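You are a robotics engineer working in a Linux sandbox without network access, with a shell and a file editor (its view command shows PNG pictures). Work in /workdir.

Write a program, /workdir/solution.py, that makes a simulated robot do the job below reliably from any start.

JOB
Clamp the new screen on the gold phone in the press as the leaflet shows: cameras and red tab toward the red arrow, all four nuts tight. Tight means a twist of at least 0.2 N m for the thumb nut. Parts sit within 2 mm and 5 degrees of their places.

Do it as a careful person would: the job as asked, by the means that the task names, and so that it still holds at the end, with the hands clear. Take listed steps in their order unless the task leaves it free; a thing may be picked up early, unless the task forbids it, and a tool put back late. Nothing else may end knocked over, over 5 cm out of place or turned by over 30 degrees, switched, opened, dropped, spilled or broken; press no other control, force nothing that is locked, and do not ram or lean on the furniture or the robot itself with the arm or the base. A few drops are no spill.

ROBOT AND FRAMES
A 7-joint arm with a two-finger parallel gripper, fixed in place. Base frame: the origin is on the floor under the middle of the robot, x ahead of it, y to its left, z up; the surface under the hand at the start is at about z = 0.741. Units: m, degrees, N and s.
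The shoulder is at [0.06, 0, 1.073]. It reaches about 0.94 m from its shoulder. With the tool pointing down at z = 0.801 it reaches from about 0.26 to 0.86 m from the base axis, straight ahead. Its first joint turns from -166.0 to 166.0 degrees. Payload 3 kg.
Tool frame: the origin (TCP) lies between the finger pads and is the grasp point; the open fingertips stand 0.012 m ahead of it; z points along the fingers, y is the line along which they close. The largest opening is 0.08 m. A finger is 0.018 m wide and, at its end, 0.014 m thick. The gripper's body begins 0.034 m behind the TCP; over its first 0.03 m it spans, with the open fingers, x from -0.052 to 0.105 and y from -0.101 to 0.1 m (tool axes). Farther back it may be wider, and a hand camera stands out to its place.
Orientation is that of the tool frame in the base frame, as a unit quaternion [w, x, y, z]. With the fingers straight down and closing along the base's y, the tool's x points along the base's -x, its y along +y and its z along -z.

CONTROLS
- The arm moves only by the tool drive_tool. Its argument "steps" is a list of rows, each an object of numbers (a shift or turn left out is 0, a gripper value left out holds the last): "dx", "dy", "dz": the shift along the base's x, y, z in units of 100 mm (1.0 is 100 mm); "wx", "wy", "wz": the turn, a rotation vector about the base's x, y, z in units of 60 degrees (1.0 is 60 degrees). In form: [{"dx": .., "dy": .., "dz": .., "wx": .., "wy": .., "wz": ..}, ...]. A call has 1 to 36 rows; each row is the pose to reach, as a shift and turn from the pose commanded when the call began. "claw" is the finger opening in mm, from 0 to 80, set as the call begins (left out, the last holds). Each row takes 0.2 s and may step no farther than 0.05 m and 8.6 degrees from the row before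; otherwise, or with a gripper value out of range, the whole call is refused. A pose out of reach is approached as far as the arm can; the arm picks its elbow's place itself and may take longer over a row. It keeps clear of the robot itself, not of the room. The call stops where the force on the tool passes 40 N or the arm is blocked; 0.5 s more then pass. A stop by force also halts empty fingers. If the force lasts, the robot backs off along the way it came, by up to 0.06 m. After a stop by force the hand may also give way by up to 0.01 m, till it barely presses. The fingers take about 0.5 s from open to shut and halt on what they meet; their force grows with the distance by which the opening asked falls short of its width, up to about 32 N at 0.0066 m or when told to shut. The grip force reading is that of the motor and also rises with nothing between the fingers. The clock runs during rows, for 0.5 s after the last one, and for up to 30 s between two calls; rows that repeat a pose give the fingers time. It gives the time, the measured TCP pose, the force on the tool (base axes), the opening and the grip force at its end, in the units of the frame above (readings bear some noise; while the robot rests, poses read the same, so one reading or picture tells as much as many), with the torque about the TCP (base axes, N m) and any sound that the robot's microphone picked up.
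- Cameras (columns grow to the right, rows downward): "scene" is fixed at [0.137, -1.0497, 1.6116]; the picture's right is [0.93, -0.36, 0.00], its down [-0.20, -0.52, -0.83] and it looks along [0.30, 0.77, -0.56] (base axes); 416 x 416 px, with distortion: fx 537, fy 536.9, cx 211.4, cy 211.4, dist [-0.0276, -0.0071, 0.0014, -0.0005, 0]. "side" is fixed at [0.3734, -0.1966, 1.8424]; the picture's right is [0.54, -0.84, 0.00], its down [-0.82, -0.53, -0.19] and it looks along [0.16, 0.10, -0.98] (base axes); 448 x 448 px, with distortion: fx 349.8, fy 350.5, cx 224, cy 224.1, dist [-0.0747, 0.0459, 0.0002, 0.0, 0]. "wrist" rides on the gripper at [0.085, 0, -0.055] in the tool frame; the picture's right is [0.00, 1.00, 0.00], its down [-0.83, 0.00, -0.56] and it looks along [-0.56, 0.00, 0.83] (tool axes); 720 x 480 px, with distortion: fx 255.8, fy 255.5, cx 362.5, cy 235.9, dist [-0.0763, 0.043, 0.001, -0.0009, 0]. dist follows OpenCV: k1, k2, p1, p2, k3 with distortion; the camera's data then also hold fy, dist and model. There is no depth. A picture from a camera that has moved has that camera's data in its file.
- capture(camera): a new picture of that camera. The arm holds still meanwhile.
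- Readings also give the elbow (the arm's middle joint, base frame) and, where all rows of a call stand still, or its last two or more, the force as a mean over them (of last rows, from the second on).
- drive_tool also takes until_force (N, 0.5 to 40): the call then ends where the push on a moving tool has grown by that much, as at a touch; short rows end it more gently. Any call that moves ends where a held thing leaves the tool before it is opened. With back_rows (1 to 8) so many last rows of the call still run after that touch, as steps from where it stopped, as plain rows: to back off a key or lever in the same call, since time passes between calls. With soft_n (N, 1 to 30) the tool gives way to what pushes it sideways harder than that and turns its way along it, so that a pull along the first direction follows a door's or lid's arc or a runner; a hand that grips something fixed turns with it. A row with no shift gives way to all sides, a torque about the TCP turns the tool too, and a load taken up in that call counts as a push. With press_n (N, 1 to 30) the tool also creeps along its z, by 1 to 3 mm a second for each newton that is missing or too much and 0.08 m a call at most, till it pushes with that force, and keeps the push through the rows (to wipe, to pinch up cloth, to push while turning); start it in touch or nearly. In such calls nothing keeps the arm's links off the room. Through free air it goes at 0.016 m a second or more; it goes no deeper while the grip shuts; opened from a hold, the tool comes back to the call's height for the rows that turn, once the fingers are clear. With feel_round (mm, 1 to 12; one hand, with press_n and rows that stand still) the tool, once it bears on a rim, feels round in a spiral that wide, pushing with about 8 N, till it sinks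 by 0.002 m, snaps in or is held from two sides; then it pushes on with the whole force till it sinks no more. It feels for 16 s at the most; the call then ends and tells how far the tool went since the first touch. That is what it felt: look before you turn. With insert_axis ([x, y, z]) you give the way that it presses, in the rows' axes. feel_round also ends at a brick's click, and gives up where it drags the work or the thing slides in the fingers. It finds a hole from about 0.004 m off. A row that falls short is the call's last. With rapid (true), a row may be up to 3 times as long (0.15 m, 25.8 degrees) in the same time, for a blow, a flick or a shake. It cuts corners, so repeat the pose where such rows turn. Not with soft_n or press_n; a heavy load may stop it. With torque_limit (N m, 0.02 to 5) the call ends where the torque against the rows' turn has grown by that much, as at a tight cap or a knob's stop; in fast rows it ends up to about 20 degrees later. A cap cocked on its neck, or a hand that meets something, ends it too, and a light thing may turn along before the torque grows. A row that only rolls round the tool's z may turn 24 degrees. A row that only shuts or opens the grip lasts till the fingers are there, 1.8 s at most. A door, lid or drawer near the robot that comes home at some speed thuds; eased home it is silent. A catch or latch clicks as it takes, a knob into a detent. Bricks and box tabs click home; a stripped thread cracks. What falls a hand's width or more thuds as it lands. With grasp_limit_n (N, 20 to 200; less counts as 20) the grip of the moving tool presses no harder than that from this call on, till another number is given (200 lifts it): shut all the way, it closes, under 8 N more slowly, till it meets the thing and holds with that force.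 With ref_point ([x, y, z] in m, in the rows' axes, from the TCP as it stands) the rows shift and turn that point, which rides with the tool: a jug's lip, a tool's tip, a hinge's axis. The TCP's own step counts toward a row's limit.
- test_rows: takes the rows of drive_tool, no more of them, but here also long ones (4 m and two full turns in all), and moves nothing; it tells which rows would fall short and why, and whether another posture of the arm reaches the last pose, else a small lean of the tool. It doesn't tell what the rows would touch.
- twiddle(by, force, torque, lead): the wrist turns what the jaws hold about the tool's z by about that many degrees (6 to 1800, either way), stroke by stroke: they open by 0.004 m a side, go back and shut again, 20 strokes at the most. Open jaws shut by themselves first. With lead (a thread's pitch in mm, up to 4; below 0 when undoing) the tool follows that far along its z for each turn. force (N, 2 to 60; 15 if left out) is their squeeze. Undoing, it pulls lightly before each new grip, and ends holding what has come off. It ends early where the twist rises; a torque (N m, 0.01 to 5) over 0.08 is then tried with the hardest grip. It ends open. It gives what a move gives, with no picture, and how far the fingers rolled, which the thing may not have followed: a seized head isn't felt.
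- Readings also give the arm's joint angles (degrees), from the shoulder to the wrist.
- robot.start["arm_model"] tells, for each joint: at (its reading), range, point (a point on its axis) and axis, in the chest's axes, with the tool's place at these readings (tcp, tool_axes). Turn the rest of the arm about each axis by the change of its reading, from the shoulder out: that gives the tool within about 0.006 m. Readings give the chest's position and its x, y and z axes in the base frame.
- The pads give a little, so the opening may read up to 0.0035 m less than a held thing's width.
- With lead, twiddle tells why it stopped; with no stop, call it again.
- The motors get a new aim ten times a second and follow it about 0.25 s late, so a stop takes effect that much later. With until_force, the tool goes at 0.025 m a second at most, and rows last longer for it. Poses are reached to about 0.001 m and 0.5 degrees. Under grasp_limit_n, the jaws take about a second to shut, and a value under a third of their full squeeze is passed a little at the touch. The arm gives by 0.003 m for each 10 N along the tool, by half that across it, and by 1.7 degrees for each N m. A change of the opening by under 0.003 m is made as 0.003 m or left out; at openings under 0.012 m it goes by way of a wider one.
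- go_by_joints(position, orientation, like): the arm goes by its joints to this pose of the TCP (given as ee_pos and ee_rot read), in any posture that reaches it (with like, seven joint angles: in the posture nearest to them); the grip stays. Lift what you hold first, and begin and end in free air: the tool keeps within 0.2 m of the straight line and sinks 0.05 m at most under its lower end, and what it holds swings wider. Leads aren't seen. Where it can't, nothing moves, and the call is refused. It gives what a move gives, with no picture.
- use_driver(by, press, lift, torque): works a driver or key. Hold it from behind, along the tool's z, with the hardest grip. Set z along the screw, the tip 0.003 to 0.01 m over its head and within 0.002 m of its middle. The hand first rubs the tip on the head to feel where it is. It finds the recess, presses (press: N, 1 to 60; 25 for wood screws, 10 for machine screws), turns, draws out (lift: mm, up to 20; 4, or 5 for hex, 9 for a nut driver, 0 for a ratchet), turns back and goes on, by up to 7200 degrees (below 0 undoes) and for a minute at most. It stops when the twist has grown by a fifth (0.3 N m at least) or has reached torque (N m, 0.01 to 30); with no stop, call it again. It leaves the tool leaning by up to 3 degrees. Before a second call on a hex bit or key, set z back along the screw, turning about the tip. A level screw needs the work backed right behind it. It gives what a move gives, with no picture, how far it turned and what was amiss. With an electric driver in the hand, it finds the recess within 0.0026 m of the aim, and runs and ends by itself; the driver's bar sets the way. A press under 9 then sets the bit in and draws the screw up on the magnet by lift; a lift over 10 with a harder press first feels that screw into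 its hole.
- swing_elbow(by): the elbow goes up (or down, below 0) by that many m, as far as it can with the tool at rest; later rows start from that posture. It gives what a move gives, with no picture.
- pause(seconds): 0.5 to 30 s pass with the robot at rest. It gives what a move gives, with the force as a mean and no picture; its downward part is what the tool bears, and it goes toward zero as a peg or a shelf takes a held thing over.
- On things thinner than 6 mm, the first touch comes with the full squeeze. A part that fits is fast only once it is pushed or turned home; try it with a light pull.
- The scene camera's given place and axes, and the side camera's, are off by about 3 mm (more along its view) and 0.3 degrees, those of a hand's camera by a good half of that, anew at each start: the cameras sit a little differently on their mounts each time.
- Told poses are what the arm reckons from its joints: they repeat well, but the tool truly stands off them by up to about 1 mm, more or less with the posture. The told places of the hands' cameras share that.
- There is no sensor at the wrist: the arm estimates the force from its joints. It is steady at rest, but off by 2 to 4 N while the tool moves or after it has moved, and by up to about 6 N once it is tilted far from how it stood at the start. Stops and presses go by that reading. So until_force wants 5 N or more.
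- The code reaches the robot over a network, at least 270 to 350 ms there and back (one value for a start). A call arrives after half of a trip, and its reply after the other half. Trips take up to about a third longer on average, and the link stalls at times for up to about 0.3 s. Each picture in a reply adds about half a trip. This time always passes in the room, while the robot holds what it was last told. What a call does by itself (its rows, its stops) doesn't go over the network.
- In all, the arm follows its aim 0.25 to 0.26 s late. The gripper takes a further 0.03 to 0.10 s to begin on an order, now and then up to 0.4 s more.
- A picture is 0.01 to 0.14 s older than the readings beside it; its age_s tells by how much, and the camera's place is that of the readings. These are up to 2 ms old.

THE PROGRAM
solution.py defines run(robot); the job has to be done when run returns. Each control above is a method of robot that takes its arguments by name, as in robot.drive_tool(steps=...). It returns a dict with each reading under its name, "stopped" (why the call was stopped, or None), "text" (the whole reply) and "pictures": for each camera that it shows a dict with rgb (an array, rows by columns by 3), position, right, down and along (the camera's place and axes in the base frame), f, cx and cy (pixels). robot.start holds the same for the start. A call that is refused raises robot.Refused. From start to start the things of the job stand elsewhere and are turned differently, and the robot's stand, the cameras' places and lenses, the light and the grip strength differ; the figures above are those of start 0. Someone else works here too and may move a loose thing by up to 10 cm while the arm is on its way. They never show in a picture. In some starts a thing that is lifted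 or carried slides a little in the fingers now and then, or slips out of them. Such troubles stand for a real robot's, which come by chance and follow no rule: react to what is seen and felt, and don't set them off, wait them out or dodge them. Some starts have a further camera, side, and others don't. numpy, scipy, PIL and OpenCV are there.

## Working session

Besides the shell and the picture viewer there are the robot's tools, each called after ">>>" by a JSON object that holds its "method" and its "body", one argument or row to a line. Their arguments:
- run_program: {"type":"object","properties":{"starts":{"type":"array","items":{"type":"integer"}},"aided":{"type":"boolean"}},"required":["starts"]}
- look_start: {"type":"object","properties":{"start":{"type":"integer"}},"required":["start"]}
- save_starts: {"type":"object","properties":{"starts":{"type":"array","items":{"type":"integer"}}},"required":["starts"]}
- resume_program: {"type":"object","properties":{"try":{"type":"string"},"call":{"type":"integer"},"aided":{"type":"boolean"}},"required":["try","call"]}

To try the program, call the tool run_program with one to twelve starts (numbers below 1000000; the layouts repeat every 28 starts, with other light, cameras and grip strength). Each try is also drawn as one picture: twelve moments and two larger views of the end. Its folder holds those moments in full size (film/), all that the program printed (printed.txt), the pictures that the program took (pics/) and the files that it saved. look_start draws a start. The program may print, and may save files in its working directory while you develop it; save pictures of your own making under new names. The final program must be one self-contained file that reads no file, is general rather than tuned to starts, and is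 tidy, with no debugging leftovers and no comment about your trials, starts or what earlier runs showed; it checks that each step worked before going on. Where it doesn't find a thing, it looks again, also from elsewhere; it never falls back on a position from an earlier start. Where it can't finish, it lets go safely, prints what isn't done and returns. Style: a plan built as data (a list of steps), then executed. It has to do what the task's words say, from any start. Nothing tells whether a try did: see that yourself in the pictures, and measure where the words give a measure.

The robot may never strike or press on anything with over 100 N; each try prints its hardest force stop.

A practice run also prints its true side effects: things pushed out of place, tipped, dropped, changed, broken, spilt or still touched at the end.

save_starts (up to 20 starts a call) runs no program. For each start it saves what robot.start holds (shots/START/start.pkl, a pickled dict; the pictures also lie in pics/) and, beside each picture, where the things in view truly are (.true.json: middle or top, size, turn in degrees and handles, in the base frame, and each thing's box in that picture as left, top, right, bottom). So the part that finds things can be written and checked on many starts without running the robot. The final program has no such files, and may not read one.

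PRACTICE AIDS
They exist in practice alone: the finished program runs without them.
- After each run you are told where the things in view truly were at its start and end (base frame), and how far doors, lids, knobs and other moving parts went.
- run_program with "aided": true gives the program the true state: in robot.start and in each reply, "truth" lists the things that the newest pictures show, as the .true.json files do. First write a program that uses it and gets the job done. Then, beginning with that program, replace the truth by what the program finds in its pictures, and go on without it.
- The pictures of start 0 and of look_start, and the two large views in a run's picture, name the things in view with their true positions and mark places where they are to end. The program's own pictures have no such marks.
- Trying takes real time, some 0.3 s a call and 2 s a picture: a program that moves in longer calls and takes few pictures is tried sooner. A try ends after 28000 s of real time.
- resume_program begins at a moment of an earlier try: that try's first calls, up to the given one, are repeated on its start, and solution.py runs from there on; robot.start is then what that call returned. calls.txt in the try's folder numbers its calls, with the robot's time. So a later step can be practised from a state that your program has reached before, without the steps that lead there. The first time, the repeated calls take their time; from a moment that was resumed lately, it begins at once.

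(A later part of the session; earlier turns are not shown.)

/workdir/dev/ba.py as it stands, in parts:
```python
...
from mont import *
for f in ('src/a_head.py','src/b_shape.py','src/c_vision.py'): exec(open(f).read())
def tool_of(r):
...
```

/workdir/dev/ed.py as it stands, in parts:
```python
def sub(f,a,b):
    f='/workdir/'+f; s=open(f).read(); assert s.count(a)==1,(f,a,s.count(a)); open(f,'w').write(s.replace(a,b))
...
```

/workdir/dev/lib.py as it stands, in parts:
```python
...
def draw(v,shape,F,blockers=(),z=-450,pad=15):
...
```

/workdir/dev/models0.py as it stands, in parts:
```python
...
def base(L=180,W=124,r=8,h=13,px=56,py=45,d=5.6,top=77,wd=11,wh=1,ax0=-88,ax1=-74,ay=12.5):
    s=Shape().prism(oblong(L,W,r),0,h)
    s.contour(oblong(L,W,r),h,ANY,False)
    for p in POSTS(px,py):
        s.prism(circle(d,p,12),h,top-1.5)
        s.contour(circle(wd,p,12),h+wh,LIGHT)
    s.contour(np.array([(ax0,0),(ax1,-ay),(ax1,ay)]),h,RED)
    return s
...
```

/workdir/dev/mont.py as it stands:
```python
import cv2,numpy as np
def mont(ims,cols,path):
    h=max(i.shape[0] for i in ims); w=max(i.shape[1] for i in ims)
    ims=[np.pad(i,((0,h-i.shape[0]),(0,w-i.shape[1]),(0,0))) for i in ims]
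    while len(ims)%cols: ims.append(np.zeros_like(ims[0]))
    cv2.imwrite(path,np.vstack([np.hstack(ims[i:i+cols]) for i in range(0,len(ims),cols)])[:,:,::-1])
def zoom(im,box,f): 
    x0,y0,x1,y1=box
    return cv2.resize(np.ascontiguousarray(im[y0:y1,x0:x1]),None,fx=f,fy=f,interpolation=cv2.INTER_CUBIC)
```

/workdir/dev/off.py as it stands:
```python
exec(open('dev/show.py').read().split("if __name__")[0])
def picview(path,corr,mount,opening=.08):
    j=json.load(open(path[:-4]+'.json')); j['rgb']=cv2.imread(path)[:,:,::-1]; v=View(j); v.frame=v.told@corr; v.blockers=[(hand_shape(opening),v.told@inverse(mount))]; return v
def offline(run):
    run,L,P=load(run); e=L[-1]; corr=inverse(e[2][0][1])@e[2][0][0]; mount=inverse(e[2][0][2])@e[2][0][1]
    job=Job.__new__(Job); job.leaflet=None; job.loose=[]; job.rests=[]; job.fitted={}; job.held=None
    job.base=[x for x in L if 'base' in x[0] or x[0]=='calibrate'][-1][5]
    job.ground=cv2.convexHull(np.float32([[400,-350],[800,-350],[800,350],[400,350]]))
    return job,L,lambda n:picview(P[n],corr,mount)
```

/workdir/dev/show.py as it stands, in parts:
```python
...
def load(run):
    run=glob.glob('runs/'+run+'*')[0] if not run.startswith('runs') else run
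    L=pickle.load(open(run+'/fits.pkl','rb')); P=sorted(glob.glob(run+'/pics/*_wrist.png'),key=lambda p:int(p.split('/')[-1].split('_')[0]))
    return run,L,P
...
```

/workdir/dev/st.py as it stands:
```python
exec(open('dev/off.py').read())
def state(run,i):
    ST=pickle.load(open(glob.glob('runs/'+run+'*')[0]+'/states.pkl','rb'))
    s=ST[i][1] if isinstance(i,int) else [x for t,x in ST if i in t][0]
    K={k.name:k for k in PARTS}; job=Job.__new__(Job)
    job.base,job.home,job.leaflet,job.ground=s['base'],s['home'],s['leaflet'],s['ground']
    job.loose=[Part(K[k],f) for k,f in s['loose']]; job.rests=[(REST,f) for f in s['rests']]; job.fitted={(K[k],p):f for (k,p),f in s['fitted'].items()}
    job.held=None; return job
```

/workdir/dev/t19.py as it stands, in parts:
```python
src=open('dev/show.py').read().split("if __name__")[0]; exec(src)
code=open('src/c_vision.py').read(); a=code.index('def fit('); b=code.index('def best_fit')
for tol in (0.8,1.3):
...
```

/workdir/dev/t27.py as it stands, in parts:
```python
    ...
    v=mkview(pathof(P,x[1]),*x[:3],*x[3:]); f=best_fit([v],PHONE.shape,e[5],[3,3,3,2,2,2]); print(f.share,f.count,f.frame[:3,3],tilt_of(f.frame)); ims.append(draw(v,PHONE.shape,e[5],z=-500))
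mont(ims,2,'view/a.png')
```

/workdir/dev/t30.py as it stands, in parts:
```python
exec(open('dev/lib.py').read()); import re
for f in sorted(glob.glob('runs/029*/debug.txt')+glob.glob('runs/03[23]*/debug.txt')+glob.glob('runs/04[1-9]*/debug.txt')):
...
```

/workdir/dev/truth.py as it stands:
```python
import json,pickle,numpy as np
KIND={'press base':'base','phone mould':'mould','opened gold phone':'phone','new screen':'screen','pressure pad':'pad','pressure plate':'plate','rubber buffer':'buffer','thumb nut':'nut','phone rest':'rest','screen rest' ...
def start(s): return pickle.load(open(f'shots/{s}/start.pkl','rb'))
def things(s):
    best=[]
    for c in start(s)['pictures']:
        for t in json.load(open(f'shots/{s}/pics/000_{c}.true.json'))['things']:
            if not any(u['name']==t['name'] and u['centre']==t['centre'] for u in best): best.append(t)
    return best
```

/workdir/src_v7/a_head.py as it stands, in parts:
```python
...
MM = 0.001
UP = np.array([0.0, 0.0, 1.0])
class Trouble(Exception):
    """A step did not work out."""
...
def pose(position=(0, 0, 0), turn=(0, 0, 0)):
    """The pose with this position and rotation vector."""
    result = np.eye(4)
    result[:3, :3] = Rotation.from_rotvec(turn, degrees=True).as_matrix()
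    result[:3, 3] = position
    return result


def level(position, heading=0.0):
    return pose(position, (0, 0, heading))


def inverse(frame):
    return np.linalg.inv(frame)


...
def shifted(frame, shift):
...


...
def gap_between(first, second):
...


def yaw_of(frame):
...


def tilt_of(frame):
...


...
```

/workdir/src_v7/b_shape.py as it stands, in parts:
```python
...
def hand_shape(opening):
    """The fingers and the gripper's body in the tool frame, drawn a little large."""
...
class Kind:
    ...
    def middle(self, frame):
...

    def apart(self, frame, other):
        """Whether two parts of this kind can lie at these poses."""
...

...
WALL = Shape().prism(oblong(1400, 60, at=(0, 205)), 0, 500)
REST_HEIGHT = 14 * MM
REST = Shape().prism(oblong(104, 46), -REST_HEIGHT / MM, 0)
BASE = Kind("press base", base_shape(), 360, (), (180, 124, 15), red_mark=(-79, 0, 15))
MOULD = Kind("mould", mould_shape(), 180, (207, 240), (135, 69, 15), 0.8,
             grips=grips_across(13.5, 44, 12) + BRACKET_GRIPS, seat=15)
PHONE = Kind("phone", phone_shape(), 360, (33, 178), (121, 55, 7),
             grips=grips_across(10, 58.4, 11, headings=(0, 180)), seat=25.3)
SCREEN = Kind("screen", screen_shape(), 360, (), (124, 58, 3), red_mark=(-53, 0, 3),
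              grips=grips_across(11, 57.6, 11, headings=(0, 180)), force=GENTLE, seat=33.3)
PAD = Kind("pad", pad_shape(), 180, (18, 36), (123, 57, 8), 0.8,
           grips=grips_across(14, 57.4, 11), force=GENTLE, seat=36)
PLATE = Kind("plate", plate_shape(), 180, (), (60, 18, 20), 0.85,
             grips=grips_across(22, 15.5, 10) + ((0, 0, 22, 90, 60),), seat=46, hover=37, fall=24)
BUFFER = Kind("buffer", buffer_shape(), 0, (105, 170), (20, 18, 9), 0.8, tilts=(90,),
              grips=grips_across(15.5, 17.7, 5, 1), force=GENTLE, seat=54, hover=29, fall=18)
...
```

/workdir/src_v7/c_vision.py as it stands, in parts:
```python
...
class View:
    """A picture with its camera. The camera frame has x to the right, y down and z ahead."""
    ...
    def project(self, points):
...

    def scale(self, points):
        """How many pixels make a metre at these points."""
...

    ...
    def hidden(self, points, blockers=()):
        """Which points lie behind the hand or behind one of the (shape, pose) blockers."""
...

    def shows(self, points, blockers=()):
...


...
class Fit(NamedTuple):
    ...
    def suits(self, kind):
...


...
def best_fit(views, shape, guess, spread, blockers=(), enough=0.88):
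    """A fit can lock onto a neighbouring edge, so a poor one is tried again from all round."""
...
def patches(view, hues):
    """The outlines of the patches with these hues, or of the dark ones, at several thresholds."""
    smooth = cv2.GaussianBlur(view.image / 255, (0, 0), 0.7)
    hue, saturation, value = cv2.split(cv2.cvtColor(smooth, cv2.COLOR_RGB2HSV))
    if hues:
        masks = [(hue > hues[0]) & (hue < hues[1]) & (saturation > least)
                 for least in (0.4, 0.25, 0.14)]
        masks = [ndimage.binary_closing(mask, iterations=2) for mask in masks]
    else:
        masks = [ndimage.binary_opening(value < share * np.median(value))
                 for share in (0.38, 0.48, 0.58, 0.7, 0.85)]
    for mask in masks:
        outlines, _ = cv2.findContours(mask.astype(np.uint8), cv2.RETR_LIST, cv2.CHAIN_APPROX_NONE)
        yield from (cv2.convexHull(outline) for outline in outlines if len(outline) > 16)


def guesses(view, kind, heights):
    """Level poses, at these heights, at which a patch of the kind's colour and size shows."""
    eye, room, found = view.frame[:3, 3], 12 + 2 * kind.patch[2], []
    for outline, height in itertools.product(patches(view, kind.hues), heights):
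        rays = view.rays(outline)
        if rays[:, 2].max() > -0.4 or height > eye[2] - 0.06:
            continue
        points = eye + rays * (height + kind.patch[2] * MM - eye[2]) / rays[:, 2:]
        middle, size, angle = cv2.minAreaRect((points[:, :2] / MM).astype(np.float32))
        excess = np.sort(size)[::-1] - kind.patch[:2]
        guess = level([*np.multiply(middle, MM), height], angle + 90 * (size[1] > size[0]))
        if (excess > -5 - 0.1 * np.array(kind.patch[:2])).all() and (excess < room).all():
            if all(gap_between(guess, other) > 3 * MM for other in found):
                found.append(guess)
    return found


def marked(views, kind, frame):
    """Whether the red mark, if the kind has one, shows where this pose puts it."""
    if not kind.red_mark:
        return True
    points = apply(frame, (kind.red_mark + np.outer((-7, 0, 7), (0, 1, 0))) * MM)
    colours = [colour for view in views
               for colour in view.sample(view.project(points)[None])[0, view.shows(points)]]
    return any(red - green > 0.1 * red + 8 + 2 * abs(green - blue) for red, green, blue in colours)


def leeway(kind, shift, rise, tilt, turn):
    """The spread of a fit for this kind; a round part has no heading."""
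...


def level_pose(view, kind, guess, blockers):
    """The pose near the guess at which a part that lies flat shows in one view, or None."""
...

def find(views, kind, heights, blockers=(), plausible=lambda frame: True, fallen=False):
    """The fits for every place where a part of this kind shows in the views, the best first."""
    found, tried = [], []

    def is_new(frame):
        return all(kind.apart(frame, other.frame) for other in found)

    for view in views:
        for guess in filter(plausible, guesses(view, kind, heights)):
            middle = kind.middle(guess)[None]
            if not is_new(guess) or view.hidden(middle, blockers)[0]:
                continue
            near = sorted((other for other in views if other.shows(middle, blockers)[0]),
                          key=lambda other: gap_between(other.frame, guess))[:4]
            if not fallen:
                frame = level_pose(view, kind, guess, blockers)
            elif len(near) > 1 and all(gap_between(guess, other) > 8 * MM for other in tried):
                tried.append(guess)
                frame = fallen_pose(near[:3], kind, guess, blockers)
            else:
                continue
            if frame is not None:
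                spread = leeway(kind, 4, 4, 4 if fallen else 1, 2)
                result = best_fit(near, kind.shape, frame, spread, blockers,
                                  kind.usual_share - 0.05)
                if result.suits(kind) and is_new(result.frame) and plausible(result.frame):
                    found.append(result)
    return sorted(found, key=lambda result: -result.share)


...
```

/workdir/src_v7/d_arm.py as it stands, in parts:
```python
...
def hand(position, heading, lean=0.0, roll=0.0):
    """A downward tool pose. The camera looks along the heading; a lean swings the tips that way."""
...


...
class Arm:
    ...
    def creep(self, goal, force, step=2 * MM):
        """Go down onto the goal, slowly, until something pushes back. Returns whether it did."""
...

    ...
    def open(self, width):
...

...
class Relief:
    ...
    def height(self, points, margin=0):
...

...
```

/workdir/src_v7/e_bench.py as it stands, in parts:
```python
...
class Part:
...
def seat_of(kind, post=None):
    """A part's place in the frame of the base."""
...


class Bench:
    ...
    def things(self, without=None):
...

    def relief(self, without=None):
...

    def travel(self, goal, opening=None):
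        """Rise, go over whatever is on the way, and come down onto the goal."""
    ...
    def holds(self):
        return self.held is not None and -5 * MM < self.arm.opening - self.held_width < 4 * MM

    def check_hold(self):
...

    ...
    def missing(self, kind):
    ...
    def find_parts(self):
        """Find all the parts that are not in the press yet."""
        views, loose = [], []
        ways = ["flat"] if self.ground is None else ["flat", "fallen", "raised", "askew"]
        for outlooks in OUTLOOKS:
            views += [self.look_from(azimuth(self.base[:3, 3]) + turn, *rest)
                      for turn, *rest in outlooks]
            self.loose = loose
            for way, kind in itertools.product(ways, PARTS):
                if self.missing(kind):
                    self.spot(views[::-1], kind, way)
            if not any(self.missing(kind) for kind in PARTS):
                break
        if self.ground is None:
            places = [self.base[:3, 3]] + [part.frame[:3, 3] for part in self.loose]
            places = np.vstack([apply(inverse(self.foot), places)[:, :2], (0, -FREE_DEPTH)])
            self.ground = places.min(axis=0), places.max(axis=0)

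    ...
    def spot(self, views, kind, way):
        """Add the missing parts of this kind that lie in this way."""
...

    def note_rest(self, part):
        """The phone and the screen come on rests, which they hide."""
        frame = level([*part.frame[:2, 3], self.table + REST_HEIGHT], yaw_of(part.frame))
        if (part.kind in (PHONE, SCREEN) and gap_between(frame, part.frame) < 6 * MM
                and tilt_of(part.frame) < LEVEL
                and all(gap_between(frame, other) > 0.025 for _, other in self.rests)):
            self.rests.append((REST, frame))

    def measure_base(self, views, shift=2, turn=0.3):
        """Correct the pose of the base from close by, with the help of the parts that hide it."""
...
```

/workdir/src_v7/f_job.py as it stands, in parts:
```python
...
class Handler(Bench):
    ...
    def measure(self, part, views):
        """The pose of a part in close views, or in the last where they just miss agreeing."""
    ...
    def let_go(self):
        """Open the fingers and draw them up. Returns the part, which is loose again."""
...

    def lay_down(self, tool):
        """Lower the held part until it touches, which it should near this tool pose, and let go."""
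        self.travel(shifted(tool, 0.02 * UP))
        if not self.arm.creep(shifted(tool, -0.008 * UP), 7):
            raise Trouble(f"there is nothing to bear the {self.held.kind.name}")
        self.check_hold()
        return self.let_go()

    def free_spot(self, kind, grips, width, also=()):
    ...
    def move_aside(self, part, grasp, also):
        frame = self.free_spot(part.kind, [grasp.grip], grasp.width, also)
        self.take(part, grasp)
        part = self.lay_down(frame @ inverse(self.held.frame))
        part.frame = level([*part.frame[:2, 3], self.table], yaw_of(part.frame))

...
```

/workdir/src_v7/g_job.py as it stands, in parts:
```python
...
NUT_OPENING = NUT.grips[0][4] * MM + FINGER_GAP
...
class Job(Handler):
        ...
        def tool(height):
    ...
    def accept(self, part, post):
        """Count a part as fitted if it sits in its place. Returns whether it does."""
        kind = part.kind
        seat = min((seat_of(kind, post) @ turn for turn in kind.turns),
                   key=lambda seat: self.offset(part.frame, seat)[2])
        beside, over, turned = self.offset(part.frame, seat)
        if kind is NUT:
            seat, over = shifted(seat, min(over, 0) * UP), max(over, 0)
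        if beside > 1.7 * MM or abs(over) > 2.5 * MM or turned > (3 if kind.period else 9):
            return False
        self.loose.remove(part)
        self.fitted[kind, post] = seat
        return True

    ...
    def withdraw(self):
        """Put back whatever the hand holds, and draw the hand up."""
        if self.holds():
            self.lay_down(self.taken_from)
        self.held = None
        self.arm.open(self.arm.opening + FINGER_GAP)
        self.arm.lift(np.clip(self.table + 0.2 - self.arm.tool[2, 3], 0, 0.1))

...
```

```bash
cd /workdir && python3 - <<'E'
exec(open('dev/lib.py').read())
P=sorted(glob.glob('/workdir/runs/044_start171/pics/*_wrist.png'),key=lambda p:int(p.split('/')[-1].split('_')[0]))
ims=[]
for i in (98,99,100,101,102,103,108,123,124,129,145,146):
    j=json.load(open(P[i][:-4]+'.json')); j['rgb']=cv2.imread(P[i])[:,:,::-1]; v=View(j)
    c=v.project(np.array([[.627,.121,.812]]))[0]; s=v.scale(np.array([[.627,.121,.812]]))[0]; h=int(s*.035)
    im=cv2.getRectSubPix(np.ascontiguousarray(j['rgb']),(2*h,2*h),tuple(map(float,c))); im=cv2.resize(im,(280,280),interpolation=cv2.INTER_CUBIC)
    cv2.putText(im,str(i),(5,20),0,.7,(255,0,0),2); ims.append(im)
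mont(ims,4,'view/a.png')
E
```

```text
(no output)
```

View /workdir/view/a.png

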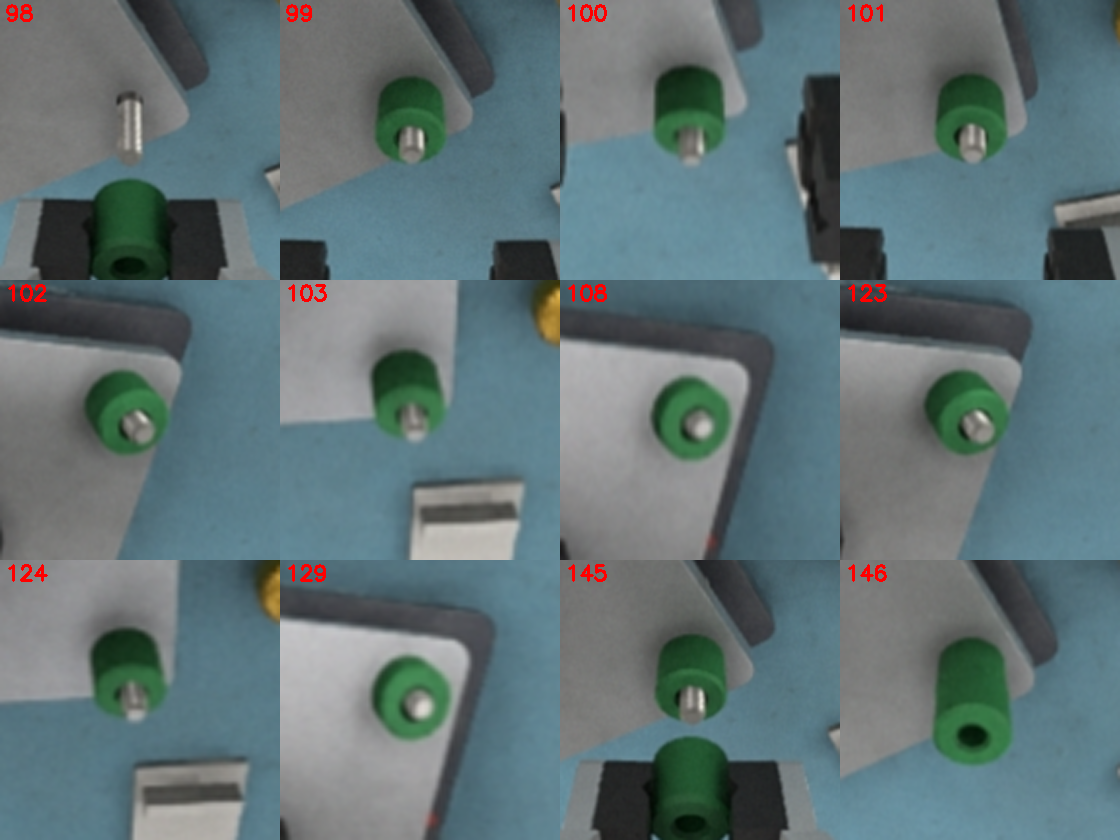

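```bash
cd /workdir && cat > dev/fin.py <<'E'
# offline views of a run made with the final build
exec(open('dev/lib.py').read())
class Run:
    def __init__(s,run):
        s.P=sorted(glob.glob(glob.glob('runs/'+run+'*')[0]+'/pics/*_wrist.png'),key=lambda p:int(p.split('/')[-1].split('_')[0]))
        s.mount=pose((.085,0,-.055)); s.mount[:3,:3]=Rotation.from_matrix(np.array([[0,1,0],[-.83,0,-.56],[-.56,0,.83]]).T).as_matrix(); s.corr=np.eye(4)
    def view(s,i,op=.08):
        j=json.load(open(s.P[i][:-4]+'.json')); j['rgb']=cv2.imread(s.P[i])[:,:,::-1]; v=View(j); v.frame=v.told@s.corr; v.tool=v.told@inverse(s.mount); v.blockers=[(hand_shape(op),v.tool)]; return v
    def calib(s,base,idx=range(2,7)):
        r=best_fit([s.view(i) for i in idx],BASE.shape,base,[5,5,3,.02,.02,2,3,3,3,.3,.3,.3]); s.corr=r.correction; print('calib',r.share,r.frame[:3,3],yaw_of(r.frame)); return r.frame
def P_(F): return '%s y%.1f t%.1f'%((F[:3,3]*1000).round(1).tolist(),yaw_of(F),tilt_of(F))
E
cat > dev/t35.py <<'E'
exec(open('dev/fin.py').read())
R=Run('044_start171'); job=Job.__new__(Job); job.base=R.calib(level([.673,.065,.741],-90)); job.leaflet=None; job.rests=[]; job.loose=[]; job.held=None
job.fitted={(k,None):seat_of(k) for k in (MOULD,PHONE,SCREEN,PAD,PLATE)}; job.fitted[BUFFER,0]=seat_of(BUFFER,0)
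for i in (97,98):
    v=R.view(i,.016); v.blockers.append((BUFFER.shape,v.tool@inverse(hand((0,0,.0155),0)))); job.measure_base([v]); print(i,P_(job.base))
seat=seat_of(BUFFER,1); op=NUT_OPENING-.009
r=best_fit([R.view(99,op)],BUFFER.shape,job.base@seat,leeway(BUFFER,2,2,.5,1),job.things(),.75); print(r.share,r.count,P_(inverse(job.base@seat)@r.frame))
part=Part(BUFFER,job.base@seat); F=job.measure(part,[R.view(100,op),R.view(101,op)]); print(P_(inverse(job.base@seat)@F))
ims=[draw(R.view(99,op),BUFFER.shape,r.frame,job.things())]+[draw(R.view(i,op),BUFFER.shape,F,job.things()) for i in (100,101)]
job.measure_base([R.view(102),R.view(103)],6,4); print(P_(job.base))
V=[R.view(i) for i in range(104,121)][::-1]
for v in V:
    for g in guesses(v,BUFFER,[job.table+.054]):
        if gap_between(g,job.base@seat)<.02:
            f=level_pose(v,BUFFER,g,job.things()); print(P_(inverse(job.base@seat)@g),v.hidden(BUFFER.middle(g)[None],job.things()),f is not None and P_(inverse(job.base@seat)@f), job.relief().height(g[:3,3])-job.table)
mont(ims,3,'view/a.png')
E
python3 dev/t35.py
```

```text
calib 0.9904191616766467 [0.67502705 0.06467053 0.74246498] -90.07859299022515
97 [674.0, 66.3, 742.5] y-90.3 t0.0
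98 [674.4, 66.2, 742.5] y-90.2 t0.0
0.9240506329113924 73 [1.1, -1.3, 0.4] y0.0 t0.0
[1.2, -1.7, 0.3] y0.0 t0.0
[673.2, 65.6, 742.5] y-89.5 t0.0
[2.0, 1.3, 0.0] y-94.2 t0.0 [ True] [0.7, -1.9, -0.2] y-94.2 t0.0 0.07649998212108533
[0.5, 1.4, 0.0] y-97.1 t0.0 [ True] [0.9, 2.5, -0.3] y-97.1 t0.0 0.07649998212108533
[0.4, 0.7, 0.0] y142.2 t0.0 [ True] [-0.4, 1.2, -0.2] y142.2 t0.0 0.07649998212108533
[0.3, 0.5, 0.0] y119.2 t0.0 [ True] [0.2, 0.7, -0.1] y119.2 t0.0 0.07649998212108533
[0.2, -0.4, 0.0] y98.9 t0.0 [ True] [-0.3, 3.0, -0.1] y98.9 t0.0 0.07649998212108533
[0.7, 1.9, 0.0] y-165.6 t0.0 [ True] [-0.1, 1.8, -0.2] y-165.6 t0.0 0.07649998212108533
[-0.1, 2.0, 0.0] y154.8 t0.0 [ True] [0.3, 1.6, -0.3] y154.8 t0.0 0.07649998212108533
[-0.9, 0.3, 0.0] y-122.9 t0.0 [ True] [0.5, 2.5, 0.0] y-122.9 t0.0 0.07649998212108533
[-0.2, 1.0, 0.0] y-138.0 t0.0 [ True] [0.4, 1.9, -0.3] y-138.0 t0.0 0.07649998212108533
[-0.2, 1.8, 0.0] y146.6 t0.0 [ True] [-0.3, 1.8, -0.5] y146.6 t0.0 0.07649998212108533
[0.1, 0.3, 0.0] y122.6 t0.0 [ True] [-0.9, 2.6, 0.0] y122.6 t0.0 0.07649998212108533
[-0.2, -0.3, 0.0] y101.6 t0.0 [ True] [-0.5, 2.7, -0.1] y101.6 t0.0 0.07649998212108533
[0.3, -0.3, 0.0] y-92.4 t0.0 [ True] [-0.2, 2.5, -0.0] y-92.4 t0.0 0.07649998212108533
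```

```bash
cd /workdir && grep -h -A14 "put a buffer" runs/0[34]*/debug.txt | grep "offset" | awk '{print int($4+0.5)}' | sort -n | uniq -c | tr '\n' ';'; echo; python3 - <<'E'
import glob,re,collections
C=collections.defaultdict(list)
for f in glob.glob('/workdir/runs/0[34]*/debug.txt'):
    k=None;prev=''
    for l in open(f):
        if l.startswith('=='): k=' '.join(l.split()[4:7])
        if 'offset' in l and 'put_in' in prev: C[k].append([float(x) for x in l.split()[1::2]])
        prev=l
import numpy as np
for k,v in C.items(): v=np.array(v); print(k,len(v),'beside',np.percentile(v[:,0],[50,90,99,100]).round(1),'over',np.percentile(v[:,1],[0,1,50,99,100]).round(1),'turn',np.percentile(v[:,2],[50,99,100]))
E
python3 - <<'E'
exec(open('dev/fin.py').read())
R=Run('044_start171')
for i in range(28,86): print(i,(R.view(i).told[:3,3]*1e3).round().astype(int).tolist(),end=' ')
ims=[]
for i in (38,39,44,46,57,58):
    v=R.view(i); c=v.project(np.array([[.672,.065,.78]]))[0]; s=v.scale(np.array([[.672,.065,.78]]))[0]; h=int(s*.12)
    im=cv2.getRectSubPix(v.image.astype(np.uint8),(2*h,2*h),tuple(map(float,c))); im=cv2.resize(im,(340,340),interpolation=cv2.INTER_CUBIC); cv2.putText(im,str(i),(5,20),0,.7,(255,0,0),2); ims.append(im)
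mont(ims,3,'view/a.png')
E
```

```text
      2 -2;    226 0;     86 1;      1 3;      2 4;      1 8;      1 9;      1 10;      1 11;      2 16;      1 17;
set the mould 40 beside [0.3 0.5 0.9 0.9] over [0.  0.  0.5 1.1 1.1] turn [0.2 0.3 0.3]
lay the phone 40 beside [0.6 1.  1.3 1.4] over [-1.2 -1.2 -0.5  0.4  0.4] turn [0.3 0.6 0.6]
lay the screen 39 beside [0.5 0.9 1.2 1.3] over [-0.4 -0.4  0.2  0.7  0.7] turn [0.2   0.462 0.5  ]
lay the pad 39 beside [0.7 1.2 1.4 1.5] over [0.2 0.2 0.7 2.2 2.3] turn [0.4 1.1 1.1]
slide the plate 39 beside [0.5 0.9 1.3 1.5] over [-0.4 -0.4  0.1  0.6  0.6] turn [0.2   0.786 0.9  ]
put a buffer 156 beside [0.6 1.1 1.5 1.6] over [-0.9 -0.7  0.3  1.2  1.3] turn [0.  0.1 0.1]
28 [673, -20, 902] 29 [673, -20, 858] 30 [674, -19, 832] 31 [674, -19, 883] 32 [596, 109, 887] 33 [594, 189, 868] 34 [569, 54, 957] 35 [649, -22, 957] 36 [305, 146, 1056] 37 [345, 30, 1057] 38 [330, -92, 1056] 39 [571, -146, 1049] 40 [588, 55, 1050] 41 [529, 249, 1050] 42 [367, 296, 1110] 43 [656, 193, 1101] 44 [683, -65, 1102] 45 [422, -225, 1111] 46 [321, -28, 1097] 47 [310, 81, 1098] 48 [731, 167, 1076] 49 [503, -38, 1038] 50 [471, 124, 1036] 51 [736, -26, 1077] 52 [825, 68, 1098] 53 [570, 53, 956] 54 [649, -22, 958] 55 [305, 146, 1056] 56 [344, 30, 1057] 57 [330, -93, 1058] 58 [572, -146, 1049] 59 [588, 56, 1050] 60 [529, 248, 1049] 61 [367, 295, 1111] 62 [656, 194, 1101] 63 [683, -65, 1101] 64 [422, -225, 1112] 65 [321, -28, 1097] 66 [310, 81, 1097] 67 [730, 167, 1077] 68 [503, -38, 1037] 69 [471, 124, 1037] 70 [736, -26, 1076] 71 [825, 68, 1098] 72 [676, -88, 907] 73 [675, -7, 888] 74 [674, -31, 903] 75 [674, -26, 876] 76 [674, -25, 851] 77 [673, -26, 901] 78 [652, -347, 876] 79 [621, -274, 856] 80 [675, -20, 906] 81 [674, -19, 877] 82 [677, -19, 849] 83 [676, -19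, 899] 84 [722, -335, 884] 85 [719, -256, 865] 
```

View /workdir/view/a.png

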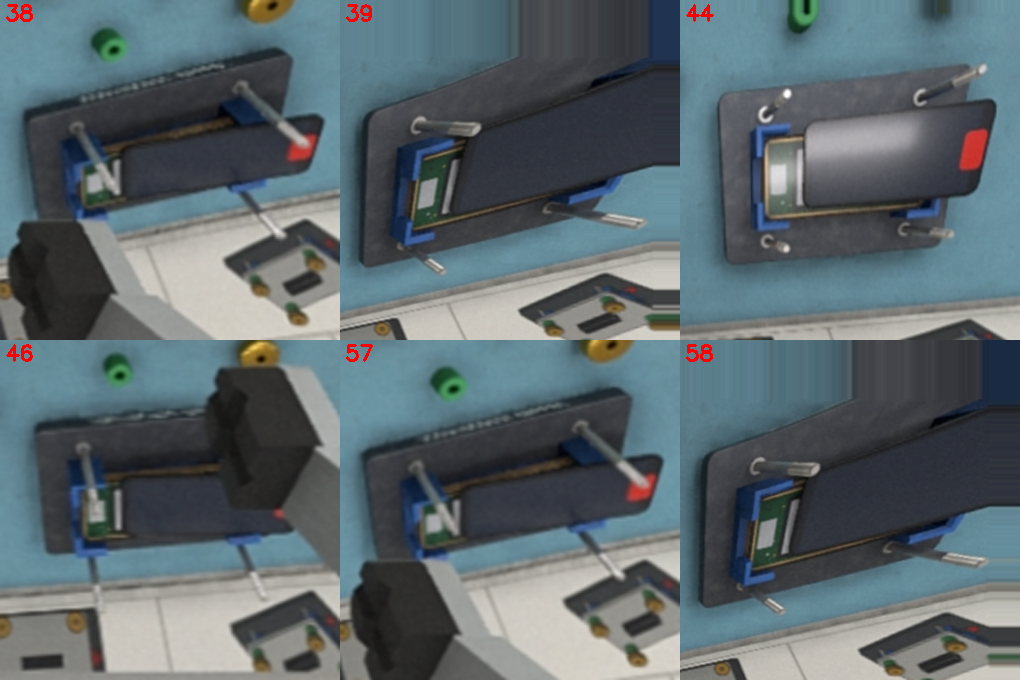

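```bash
cd /workdir && for f in runs/0[34]*/debug.txt; do awk -v f=$f '/^==/{b=($0~/put a buffer/)} {h[NR]=$0} b&&/offset/&&$4>6{print f; for(i=NR-3;i<=NR;i++)print substr(h[i],1,150); n=4; next} n>0{print substr($0,1,150); n--}' $f; done | head -70
```

```text
runs/030_start126/debug.txt
      #218 p52 measure_held 1.00 n36 d[0.1, 0.0, 0.0] r[-0.0, 0.2, -0.0]
      #218 p52 measure_base 0.84 n236 d[0.0, -0.2, 0.3] r[0.1, 0.3, 0.0]
      #220 drive_tool t545 z824.0 F[3.6, 3.2, -2.1] op15.2 | stopped in row 9: the force on the tool changed by as much as was asked; th 
      offset 0.9 over 15.5 turn 0.3
      #223 p53 put_in 1.00 n73 d[0.3, -0.6, 0.1] r[0.0, -0.0, -0.0]
      offset 0.7 over 0.1 turn 0.0
      offset 0.7 over 0.1 turn 0.0
== #223 t548 cpu67 put a buffer on post 2
runs/033_start142/debug.txt
      #233 p71 measure_held 0.88 n35 d[-0.0, 0.0, -0.0] r[-0.0, 0.2, 0.0]
      #233 p71 measure_base 0.91 n287 d[-0.1, -0.2, 0.3] r[-0.2, 0.0, 0.0]
      #235 drive_tool t427 z827.4 F[-0.6, 0.5, -0.8] op16.8 | stopped in row 8: the force on the tool changed by as much as was asked; th 
      offset 0.4 over 17.3 turn 0.2
      #238 p72 put_in 1.00 n73 d[0.4, -0.0, 0.0] r[0.0, -0.0, 0.0]
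      offset 0.4 over 0.0 turn 0.0
      offset 0.4 over 0.0 turn 0.0
== #238 t430 cpu73 put a buffer on post 4
runs/033_start163/debug.txt
      #204 p61 measure_held 0.90 n36 d[-0.0, 0.0, -0.0] r[-0.0, 0.2, 0.0]
      #204 p61 measure_base 0.83 n255 d[0.0, 0.2, 0.6] r[-0.2, 0.3, 0.0]
      #206 drive_tool t387 z819.2 F[4.9, 0.9, -3.3] op16.6 | stopped in row 11: the force on the tool changed by as much as was asked; t 
      offset 1.3 over 8.1 turn 0.4
      #210 p62 put_in 1.00 n72 d[-0.0, -0.3, -0.3] r[0.0, -0.0, -0.0]
      offset 0.3 over -0.3 turn 0.0
      offset 0.3 over -0.3 turn 0.0
== #210 t391 cpu76 put a buffer on post 2
runs/042_start165/debug.txt
      #183 p55 measure_held 0.88 n35 d[0.0, -0.0, 0.0] r[0.0, 0.1, -0.0]
      #183 p55 measure_base 0.89 n189 d[-0.2, 0.1, -0.0] r[0.0, 0.0, 0.0]
      #185 drive_tool t318 z821.2 F[1.1, 1.9, -0.6] op17.1 | stopped in row 11: the force on the tool changed by as much as was asked; t 
      offset 0.5 over 11.4 turn 0.1
      #188 p56 put_in 1.00 n72 d[-0.6, 0.5, -0.2] r[0.0, -0.0, -0.0]
      offset 0.8 over -0.2 turn 0.0
      offset 0.8 over -0.2 turn 0.0
== #188 t321 cpu42 put a buffer on post 3
runs/042_start166/debug.txt
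      #202 p54 measure_held 0.97 n36 d[0.1, -0.0, 0.0] r[0.0, 0.3, 0.0]
      #202 p54 measure_base 0.83 n226 d[0.1, 0.1, 0.3] r[0.2, 0.2, 0.0]
      #204 drive_tool t372 z827.2 F[4.0, -1.6, -1.1] op16.6 | stopped in row 8: the force on the tool changed by as much as was asked; th 
      offset 0.9 over 15.5 turn 0.1
      #207 p55 put_in 1.00 n73 d[0.8, -0.0, -0.1] r[-0.0, -0.0, -0.0]
      offset 0.8 over -0.1 turn 0.0
      offset 0.8 over -0.1 turn 0.0
== #207 t375 cpu58 put a buffer on post 2
runs/042_start166/debug.txt
      #269 p69 measure_held 0.86 n31 d[0.1, 0.0, 0.0] r[-0.0, 0.0, -0.0]
      #269 p69 measure_base 0.87 n163 d[-0.0, 0.0, 0.2] r[0.1, 0.1, -0.1]
      #271 drive_tool t493 z821.4 F[3.4, -2.3, 1.5] op16.8 | stopped in row 11: the force on the tool changed by as much as was asked; t 
      offset 0.3 over 10.0 turn 0.4
      #274 p70 put_in 1.00 n73 d[-0.1, 0.2, -0.1] r[-0.0, -0.0, 0.0]
      offset 0.2 over -0.1 turn 0.0
      offset 0.2 over -0.1 turn 0.0
== #274 t496 cpu69 screw a nut onto post 1
runs/042_start167/debug.txt
      #268 p77 measure_held 0.95 n38 d[-0.1, -0.0, -0.0] r[0.0, 0.1, -0.0]
      #268 p77 measure_base 0.80 n253 d[0.7, 0.1, -0.0] r[0.1, 0.3, -0.0]
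      #270 drive_tool t496 z819.4 F[1.0, -0.4, 3.6] op17.3 | stopped in row 12: the force on the tool changed by as much as was asked; t 
      offset 0.8 over 8.9 turn 0.4
      #273 p78 put_in 1.00 n72 d[-0.2, -0.1, -0.1] r[0.0, -0.0, -0.0]
      offset 0.2 over -0.1 turn 0.0
      offset 0.2 over -0.1 turn 0.0
== #273 t499 cpu68 put a buffer on post 4
```

```bash
cd /workdir && python3 - <<'E'
exec(open('dev/ed.py').read())
# hold check
sub('src/e_bench.py',"""        return self.held is not None and -5 * MM < self.arm.opening - self.held_width < 4 * MM
""","""        least = max(self.held_width - 5 * MM, self.held_width / 2)
        return self.held is not None and least < self.arm.opening < self.held_width + 4 * MM
""")
# laying down
between_old='''    def lay_down(self, tool):
        """Lower the held part until it touches, which it should near this tool pose, and let go."""
        self.travel(shifted(tool, 0.02 * UP))
        if not self.arm.creep(shifted(tool, -0.008 * UP), 7):
            raise Trouble(f"there is nothing to bear the {self.held.kind.name}")
        self.check_hold()
        return self.let_go()
'''
sub('src/f_job.py',between_old,'''    def touch_down(self, tool):
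        """Lower the held part to about this tool pose. Returns whether something bears it."""
        self.travel(shifted(tool, 0.02 * UP))
        return self.arm.creep(shifted(tool, -0.008 * UP), 7)
''')
sub('src/f_job.py',"""        part = self.lay_down(frame @ inverse(self.held.frame))
""","""        if not self.touch_down(frame @ inverse(self.held.frame)):
            raise Trouble(f"there is nothing to bear the {part.kind.name}")
        self.check_hold()
        part = self.let_go()
""")
sub('src/g_job.py',"""            self.lay_down(self.taken_from)
""","""            self.touch_down(self.taken_from)
            self.let_go()
""")
# tolerance
sub('src/g_job.py',"""        if beside > 1.7 * MM or abs(over) > 2.5 * MM or turned > (3 if kind.period else 9):
""","""        play, slant = (2 * MM, 3) if kind.period else (4 * MM, 9)
        if beside > play or abs(over) > 2.5 * MM or turned > slant:
""")
# buffers on posts
sub('src/e_bench.py',"""            self.loose = loose
""","""            self.loose = loose
            self.spot_on_posts(views)
""")
sub('src/e_bench.py',"""    def note_rest(self, part):
""",'''    def spot_on_posts(self, views):
        """Add the buffers that sit on posts, which hide their middles."""
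        for post in range(4 if (PLATE, None) in self.fitted else 0):
            seat = self.base @ seat_of(BUFFER, post)
            if (BUFFER, post) not in self.fitted and all(
                    BUFFER.apart(seat, part.frame) for part in self.loose if part.kind is BUFFER):
                result = best_fit(nearest(views, seat), BUFFER.shape, seat,
                                  leeway(BUFFER, 2, 3, 0.5, 0), self.things(), BUFFER.usual_share)
                if result.suits(BUFFER) and gap_between(result.frame, seat) < 6 * MM:
                    self.loose.append(Part(BUFFER, result.frame))

    def note_rest(self, part):
''')
sub('src/c_vision.py',"""            near = sorted((other for other in views if other.shows(middle, blockers)[0]),
                          key=lambda other: gap_between(other.frame, guess))[:4]
""","""            near = nearest([other for other in views if other.shows(middle, blockers)[0]], guess)
""")
sub('src/c_vision.py',"""def find(views, kind, heights,""",'''def nearest(views, frame):
    """The few views that were taken from nearest to this pose."""
    return sorted(views, key=lambda view: gap_between(view.frame, frame))[:4]


def find(views, kind, heights,''')
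# the tab
sub('src/c_vision.py',"""        masks = [(hue > hues[0]) & (hue < hues[1]) & (saturation > least)
""","""        masks = [((hue - hues[0]) % 360 < hues[1] - hues[0]) & (saturation > least)
""")
s=open('src/c_vision.py').read()
a=s.index('def guesses('); b=s.index('def marked(')
s=s[:a]+'''def patch_poses(view, hues, patch, heights):
    """Level poses, at these heights, at which a patch of this colour and size shows."""
    eye, room, found = view.frame[:3, 3], 12 + 2 * patch[2], []
    for outline, height in itertools.product(patches(view, hues), heights):
        rays = view.rays(outline)
        if rays[:, 2].max() > -0.4 or height > eye[2] - 0.06:
            continue
        points = eye + rays * (height + patch[2] * MM - eye[2]) / rays[:, 2:]
        middle, size, angle = cv2.minAreaRect((points[:, :2] / MM).astype(np.float32))
        excess = np.sort(size)[::-1] - patch[:2]
        guess = level([*np.multiply(middle, MM), height], angle + 90 * (size[1] > size[0]))
        if (excess > -5 - 0.1 * np.array(patch[:2])).all() and (excess < room).all():
            if all(gap_between(guess, other) > 3 * MM for other in found):
                found.append(guess)
    return found


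def guesses(view, kind, heights):
    """Where a part of this kind may lie. On the dark press, only its tab gives the screen away."""
    found = patch_poses(view, kind.hues, kind.patch, heights)
    if kind is SCREEN:
        found += [tab @ level((0, 0, 0), turn) @ pose((-kind.red_mark[0] * MM, 0, 0))
                  for tab in patch_poses(view, TAB_HUES, TAB, heights) for turn in (90, -90)]
    return found


'''+s[b:]
open('src/c_vision.py','w').write(s)
sub('src/b_shape.py',"""REST_HEIGHT = 14 * MM
""","""TAB_HUES, TAB = (-15, 14), (23, 14, 3)
REST_HEIGHT = 14 * MM
""")
E
sed -i "s/^_wrap(Job,'lay_down'.*//" dev/dbg.py; awk 'length>100' src/*.py
cat > dev/t36.py <<'E'
exec(open('dev/fin.py').read())
R=Run('044_start171'); job=Job.__new__(Job); job.base=R.calib(level([.673,.065,.741],-90)); job.leaflet=None; job.rests=[]; job.loose=[]; job.held=None; job.ground=1
job.fitted={(k,None):seat_of(k) for k in (MOULD,PHONE)}
for rng in (range(36,42),range(42,48),range(48,53),range(55,61),range(61,67)):
    V=[R.view(i) for i in rng][::-1]; job.loose=[]; t=time.time()
    for way in ("flat","fallen","raised","askew"):
        if job.missing(SCREEN): job.spot(V,SCREEN,way)
        if job.loose: print(rng,way,P_(inverse(job.base)@job.loose[0].frame),'%.0fs'%(time.time()-t)); break
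    else: print(rng,'none')
job.fitted={(k,None):seat_of(k) for k in (MOULD,PHONE,SCREEN,PAD,PLATE)}
for rng in (range(104,110),range(104,121),range(125,131),range(154,160)):
    job.loose=[]; job.spot_on_posts([R.view(i) for i in rng]); print([P_(inverse(job.base)@p.frame) for p in job.loose])
E
python3 dev/t36.py
```

```text
calib 0.9904191616766467 [0.67502705 0.06467053 0.74246498] -90.07859299022515
range(36, 42) raised [-28.8, -6.9, 43.2] y-0.3 t1.2 67s
range(42, 48) raised [-28.6, -4.7, 43.5] y1.3 t0.8 54s
range(48, 53) flat [237.3, 479.0, 14.8] y21.5 t0.6 7s
range(55, 61) raised [-29.0, -5.6, 40.1] y0.9 t4.5 52s
range(61, 67) flat [182.3, 539.8, 0.0] y26.0 t0.0 6s
['[55.0, 44.9, 54.3] y-0.0 t0.1', '[-56.6, -45.8, 54.4] y0.0 t0.2']
['[55.3, 44.8, 54.3] y0.0 t0.1', '[-56.5, -46.0, 54.6] y-0.0 t0.1']
['[55.1, 45.2, 54.1] y-0.0 t0.1', '[-56.6, -45.7, 54.0] y0.0 t0.1']
['[55.1, 45.0, 54.6] y-0.0 t0.1', '[-56.7, -46.0, 54.5] y0.0 t0.2', '[-56.7, 44.1, 54.0] y0.0 t0.1']
```

```bash
cd /workdir && cat > dev/t37.py <<'E'
exec(open('dev/st.py').read())
for d in sorted(glob.glob('runs/04[12]_start*'))[int(sys.argv[1])::2]:
    run=d.split('/')[1]; ST=pickle.load(open(d+'/states.pkl','rb')); _,L,P=load(run)
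    idx=[i for i,(t,s) in enumerate(ST) if t=='find the parts'][0]; s0,s1=ST[idx][1],ST[idx+1][1]
    job=state(run,idx+1); true=[p for p in job.loose if p.kind is SCREEN][0]
    V=[picview(P[n],s1['correction'],s1['mount']) for n in range(s0['pics']+1,s1['pics']+1)][::-1]
    out=[]; t0=time.time()
    job.loose.remove(true); job.rests=[r for r in job.rests if gap_between(r[1],true.frame)>.02]; job.spot(V,SCREEN,'flat'); got=[p for p in job.loose if p.kind is SCREEN]
    out.append('%.1f'%(gap_between(got[0].frame,true.frame)*1e3) if got else 'MISS')
    job.missing=lambda k:5
    for way in ('flat','fallen','raised','askew'): job.spot(V,SCREEN,way)
    print(run,len(V),out,'extra',[(p.frame[:3,3].round(3).tolist(),round(tilt_of(p.frame))) for p in job.loose if p.kind is SCREEN][1:],'%.0fs'%(time.time()-t0),flush=True)
E
timeout 570 python3 dev/t37.py 0 > /tmp/a0 2>&1 & timeout 570 python3 dev/t37.py 1 > /tmp/a1 2>&1; wait; cat /tmp/a0 /tmp/a1
```

```text
041_start143 6 ['0.9'] extra [] 105s
041_start148 6 ['0.6'] extra [] 102s
041_start152 6 ['0.6'] extra [([0.573, 0.719, 0.769], 0)] 143s
041_start155 6 ['1.1'] extra [] 131s
041_start145 6 ['0.6'] extra [] 88s
041_start150 6 ['1.0'] extra [([0.698, 0.481, 0.74], 0)] 134s
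041_start154 6 ['1.5'] extra [([0.542, 0.742, 0.771], 0)] 134s
041_start156 6 ['2.2'] extra [([0.492, 0.677, 0.749], 3)] 177s
```

```bash
cd /workdir && cat > dev/t38.py <<'E'
exec(open('dev/st.py').read())
_find=find; HITS=[]
def find(views,kind,*a,**k):
    r=_find(views,kind,*a,**k); HITS.extend(r); return r
ims=[]
for run,way in [('041_start152','raised'),('041_start150','flat'),('041_start154','raised'),('041_start156','fallen')][int(sys.argv[1])::2]:
    d='runs/'+run; ST=pickle.load(open(d+'/states.pkl','rb')); _,L,P=load(run)
    idx=[i for i,(t,s) in enumerate(ST) if t=='find the parts'][0]; s0,s1=ST[idx][1],ST[idx+1][1]
    V=[picview(P[n],s1['correction'],s1['mount']) for n in range(s0['pics']+1,s1['pics']+1)][::-1]
    for tab in ((23,14,3),(230,140,3)):
        TAB=tab; job=state(run,idx+1); job.missing=lambda k:5; HITS.clear()
        for w in ('flat','fallen','raised'):
            job.spot(V,SCREEN,w)
            if HITS: break
        print(run,tab,w,[(h.frame[:3,3].round(3).tolist(),round(h.share,2),h.count) for h in HITS],flush=True)
        for h in HITS[:1]:
            v=nearest([v for v in V if v.shows(h.frame[None,:3,3])[0]],h.frame)[0]; ims.append(draw(v,SCREEN.shape,h.frame,job.things(),z=-400,pad=40))
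pickle.dump(ims,open('/tmp/im%s.pkl'%sys.argv[1],'wb'))
E
timeout 570 python3 dev/t38.py 0 > /tmp/a0 2>&1 & timeout 570 python3 dev/t38.py 1 > /tmp/a1 2>&1; wait; cat /tmp/a0 /tmp/a1; python3 -c "
exec(open('dev/lib.py').read()); mont(pickle.load(open('/tmp/im0.pkl','rb'))+pickle.load(open('/tmp/im1.pkl','rb')),3,'view/a.png')"
```

```text
041_start152 (23, 14, 3) raised [([0.573, 0.719, 0.769], np.float64(0.68), np.int64(49))]
041_start152 (230, 140, 3) raised []
041_start154 (23, 14, 3) raised [([0.542, 0.742, 0.771], np.float64(0.65), np.int64(54))]
041_start154 (230, 140, 3) raised []
041_start150 (23, 14, 3) fallen [([0.698, 0.481, 0.739], np.float64(0.64), np.int64(109))]
Traceback (most recent call last):
  File "/workdir/dev/t38.py", line 17, in <module>
    v=nearest([v for v in V if v.shows(h.frame[None,:3,3])[0]],h.frame)[0]; ims.append(draw(v,SCREEN.shape,h.frame,job.things(),z=-400,pad=40))
                                                                                       ~~~~^^^^^^^^^^^^^^^^^^^^^^^^^^^^^^^^^^^^^^^^^^^^^^^^^^^
  File "<string>", line 18, in draw
ValueError: zero-size array to reduction operation minimum which has no identityTraceback (most recent call last):
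  File "<string>", line 2, in <module>
    exec(open('dev/lib.py').read()); mont(pickle.load(open('/tmp/im0.pkl','rb'))+pickle.load(open('/tmp/im1.pkl','rb')),3,'view/a.png')
                                                                                             ~~~~^^^^^^^^^^^^^^^^^^^^^
FileNotFoundError: [Errno 2] No such file or directory: '/tmp/im1.pkl'
```

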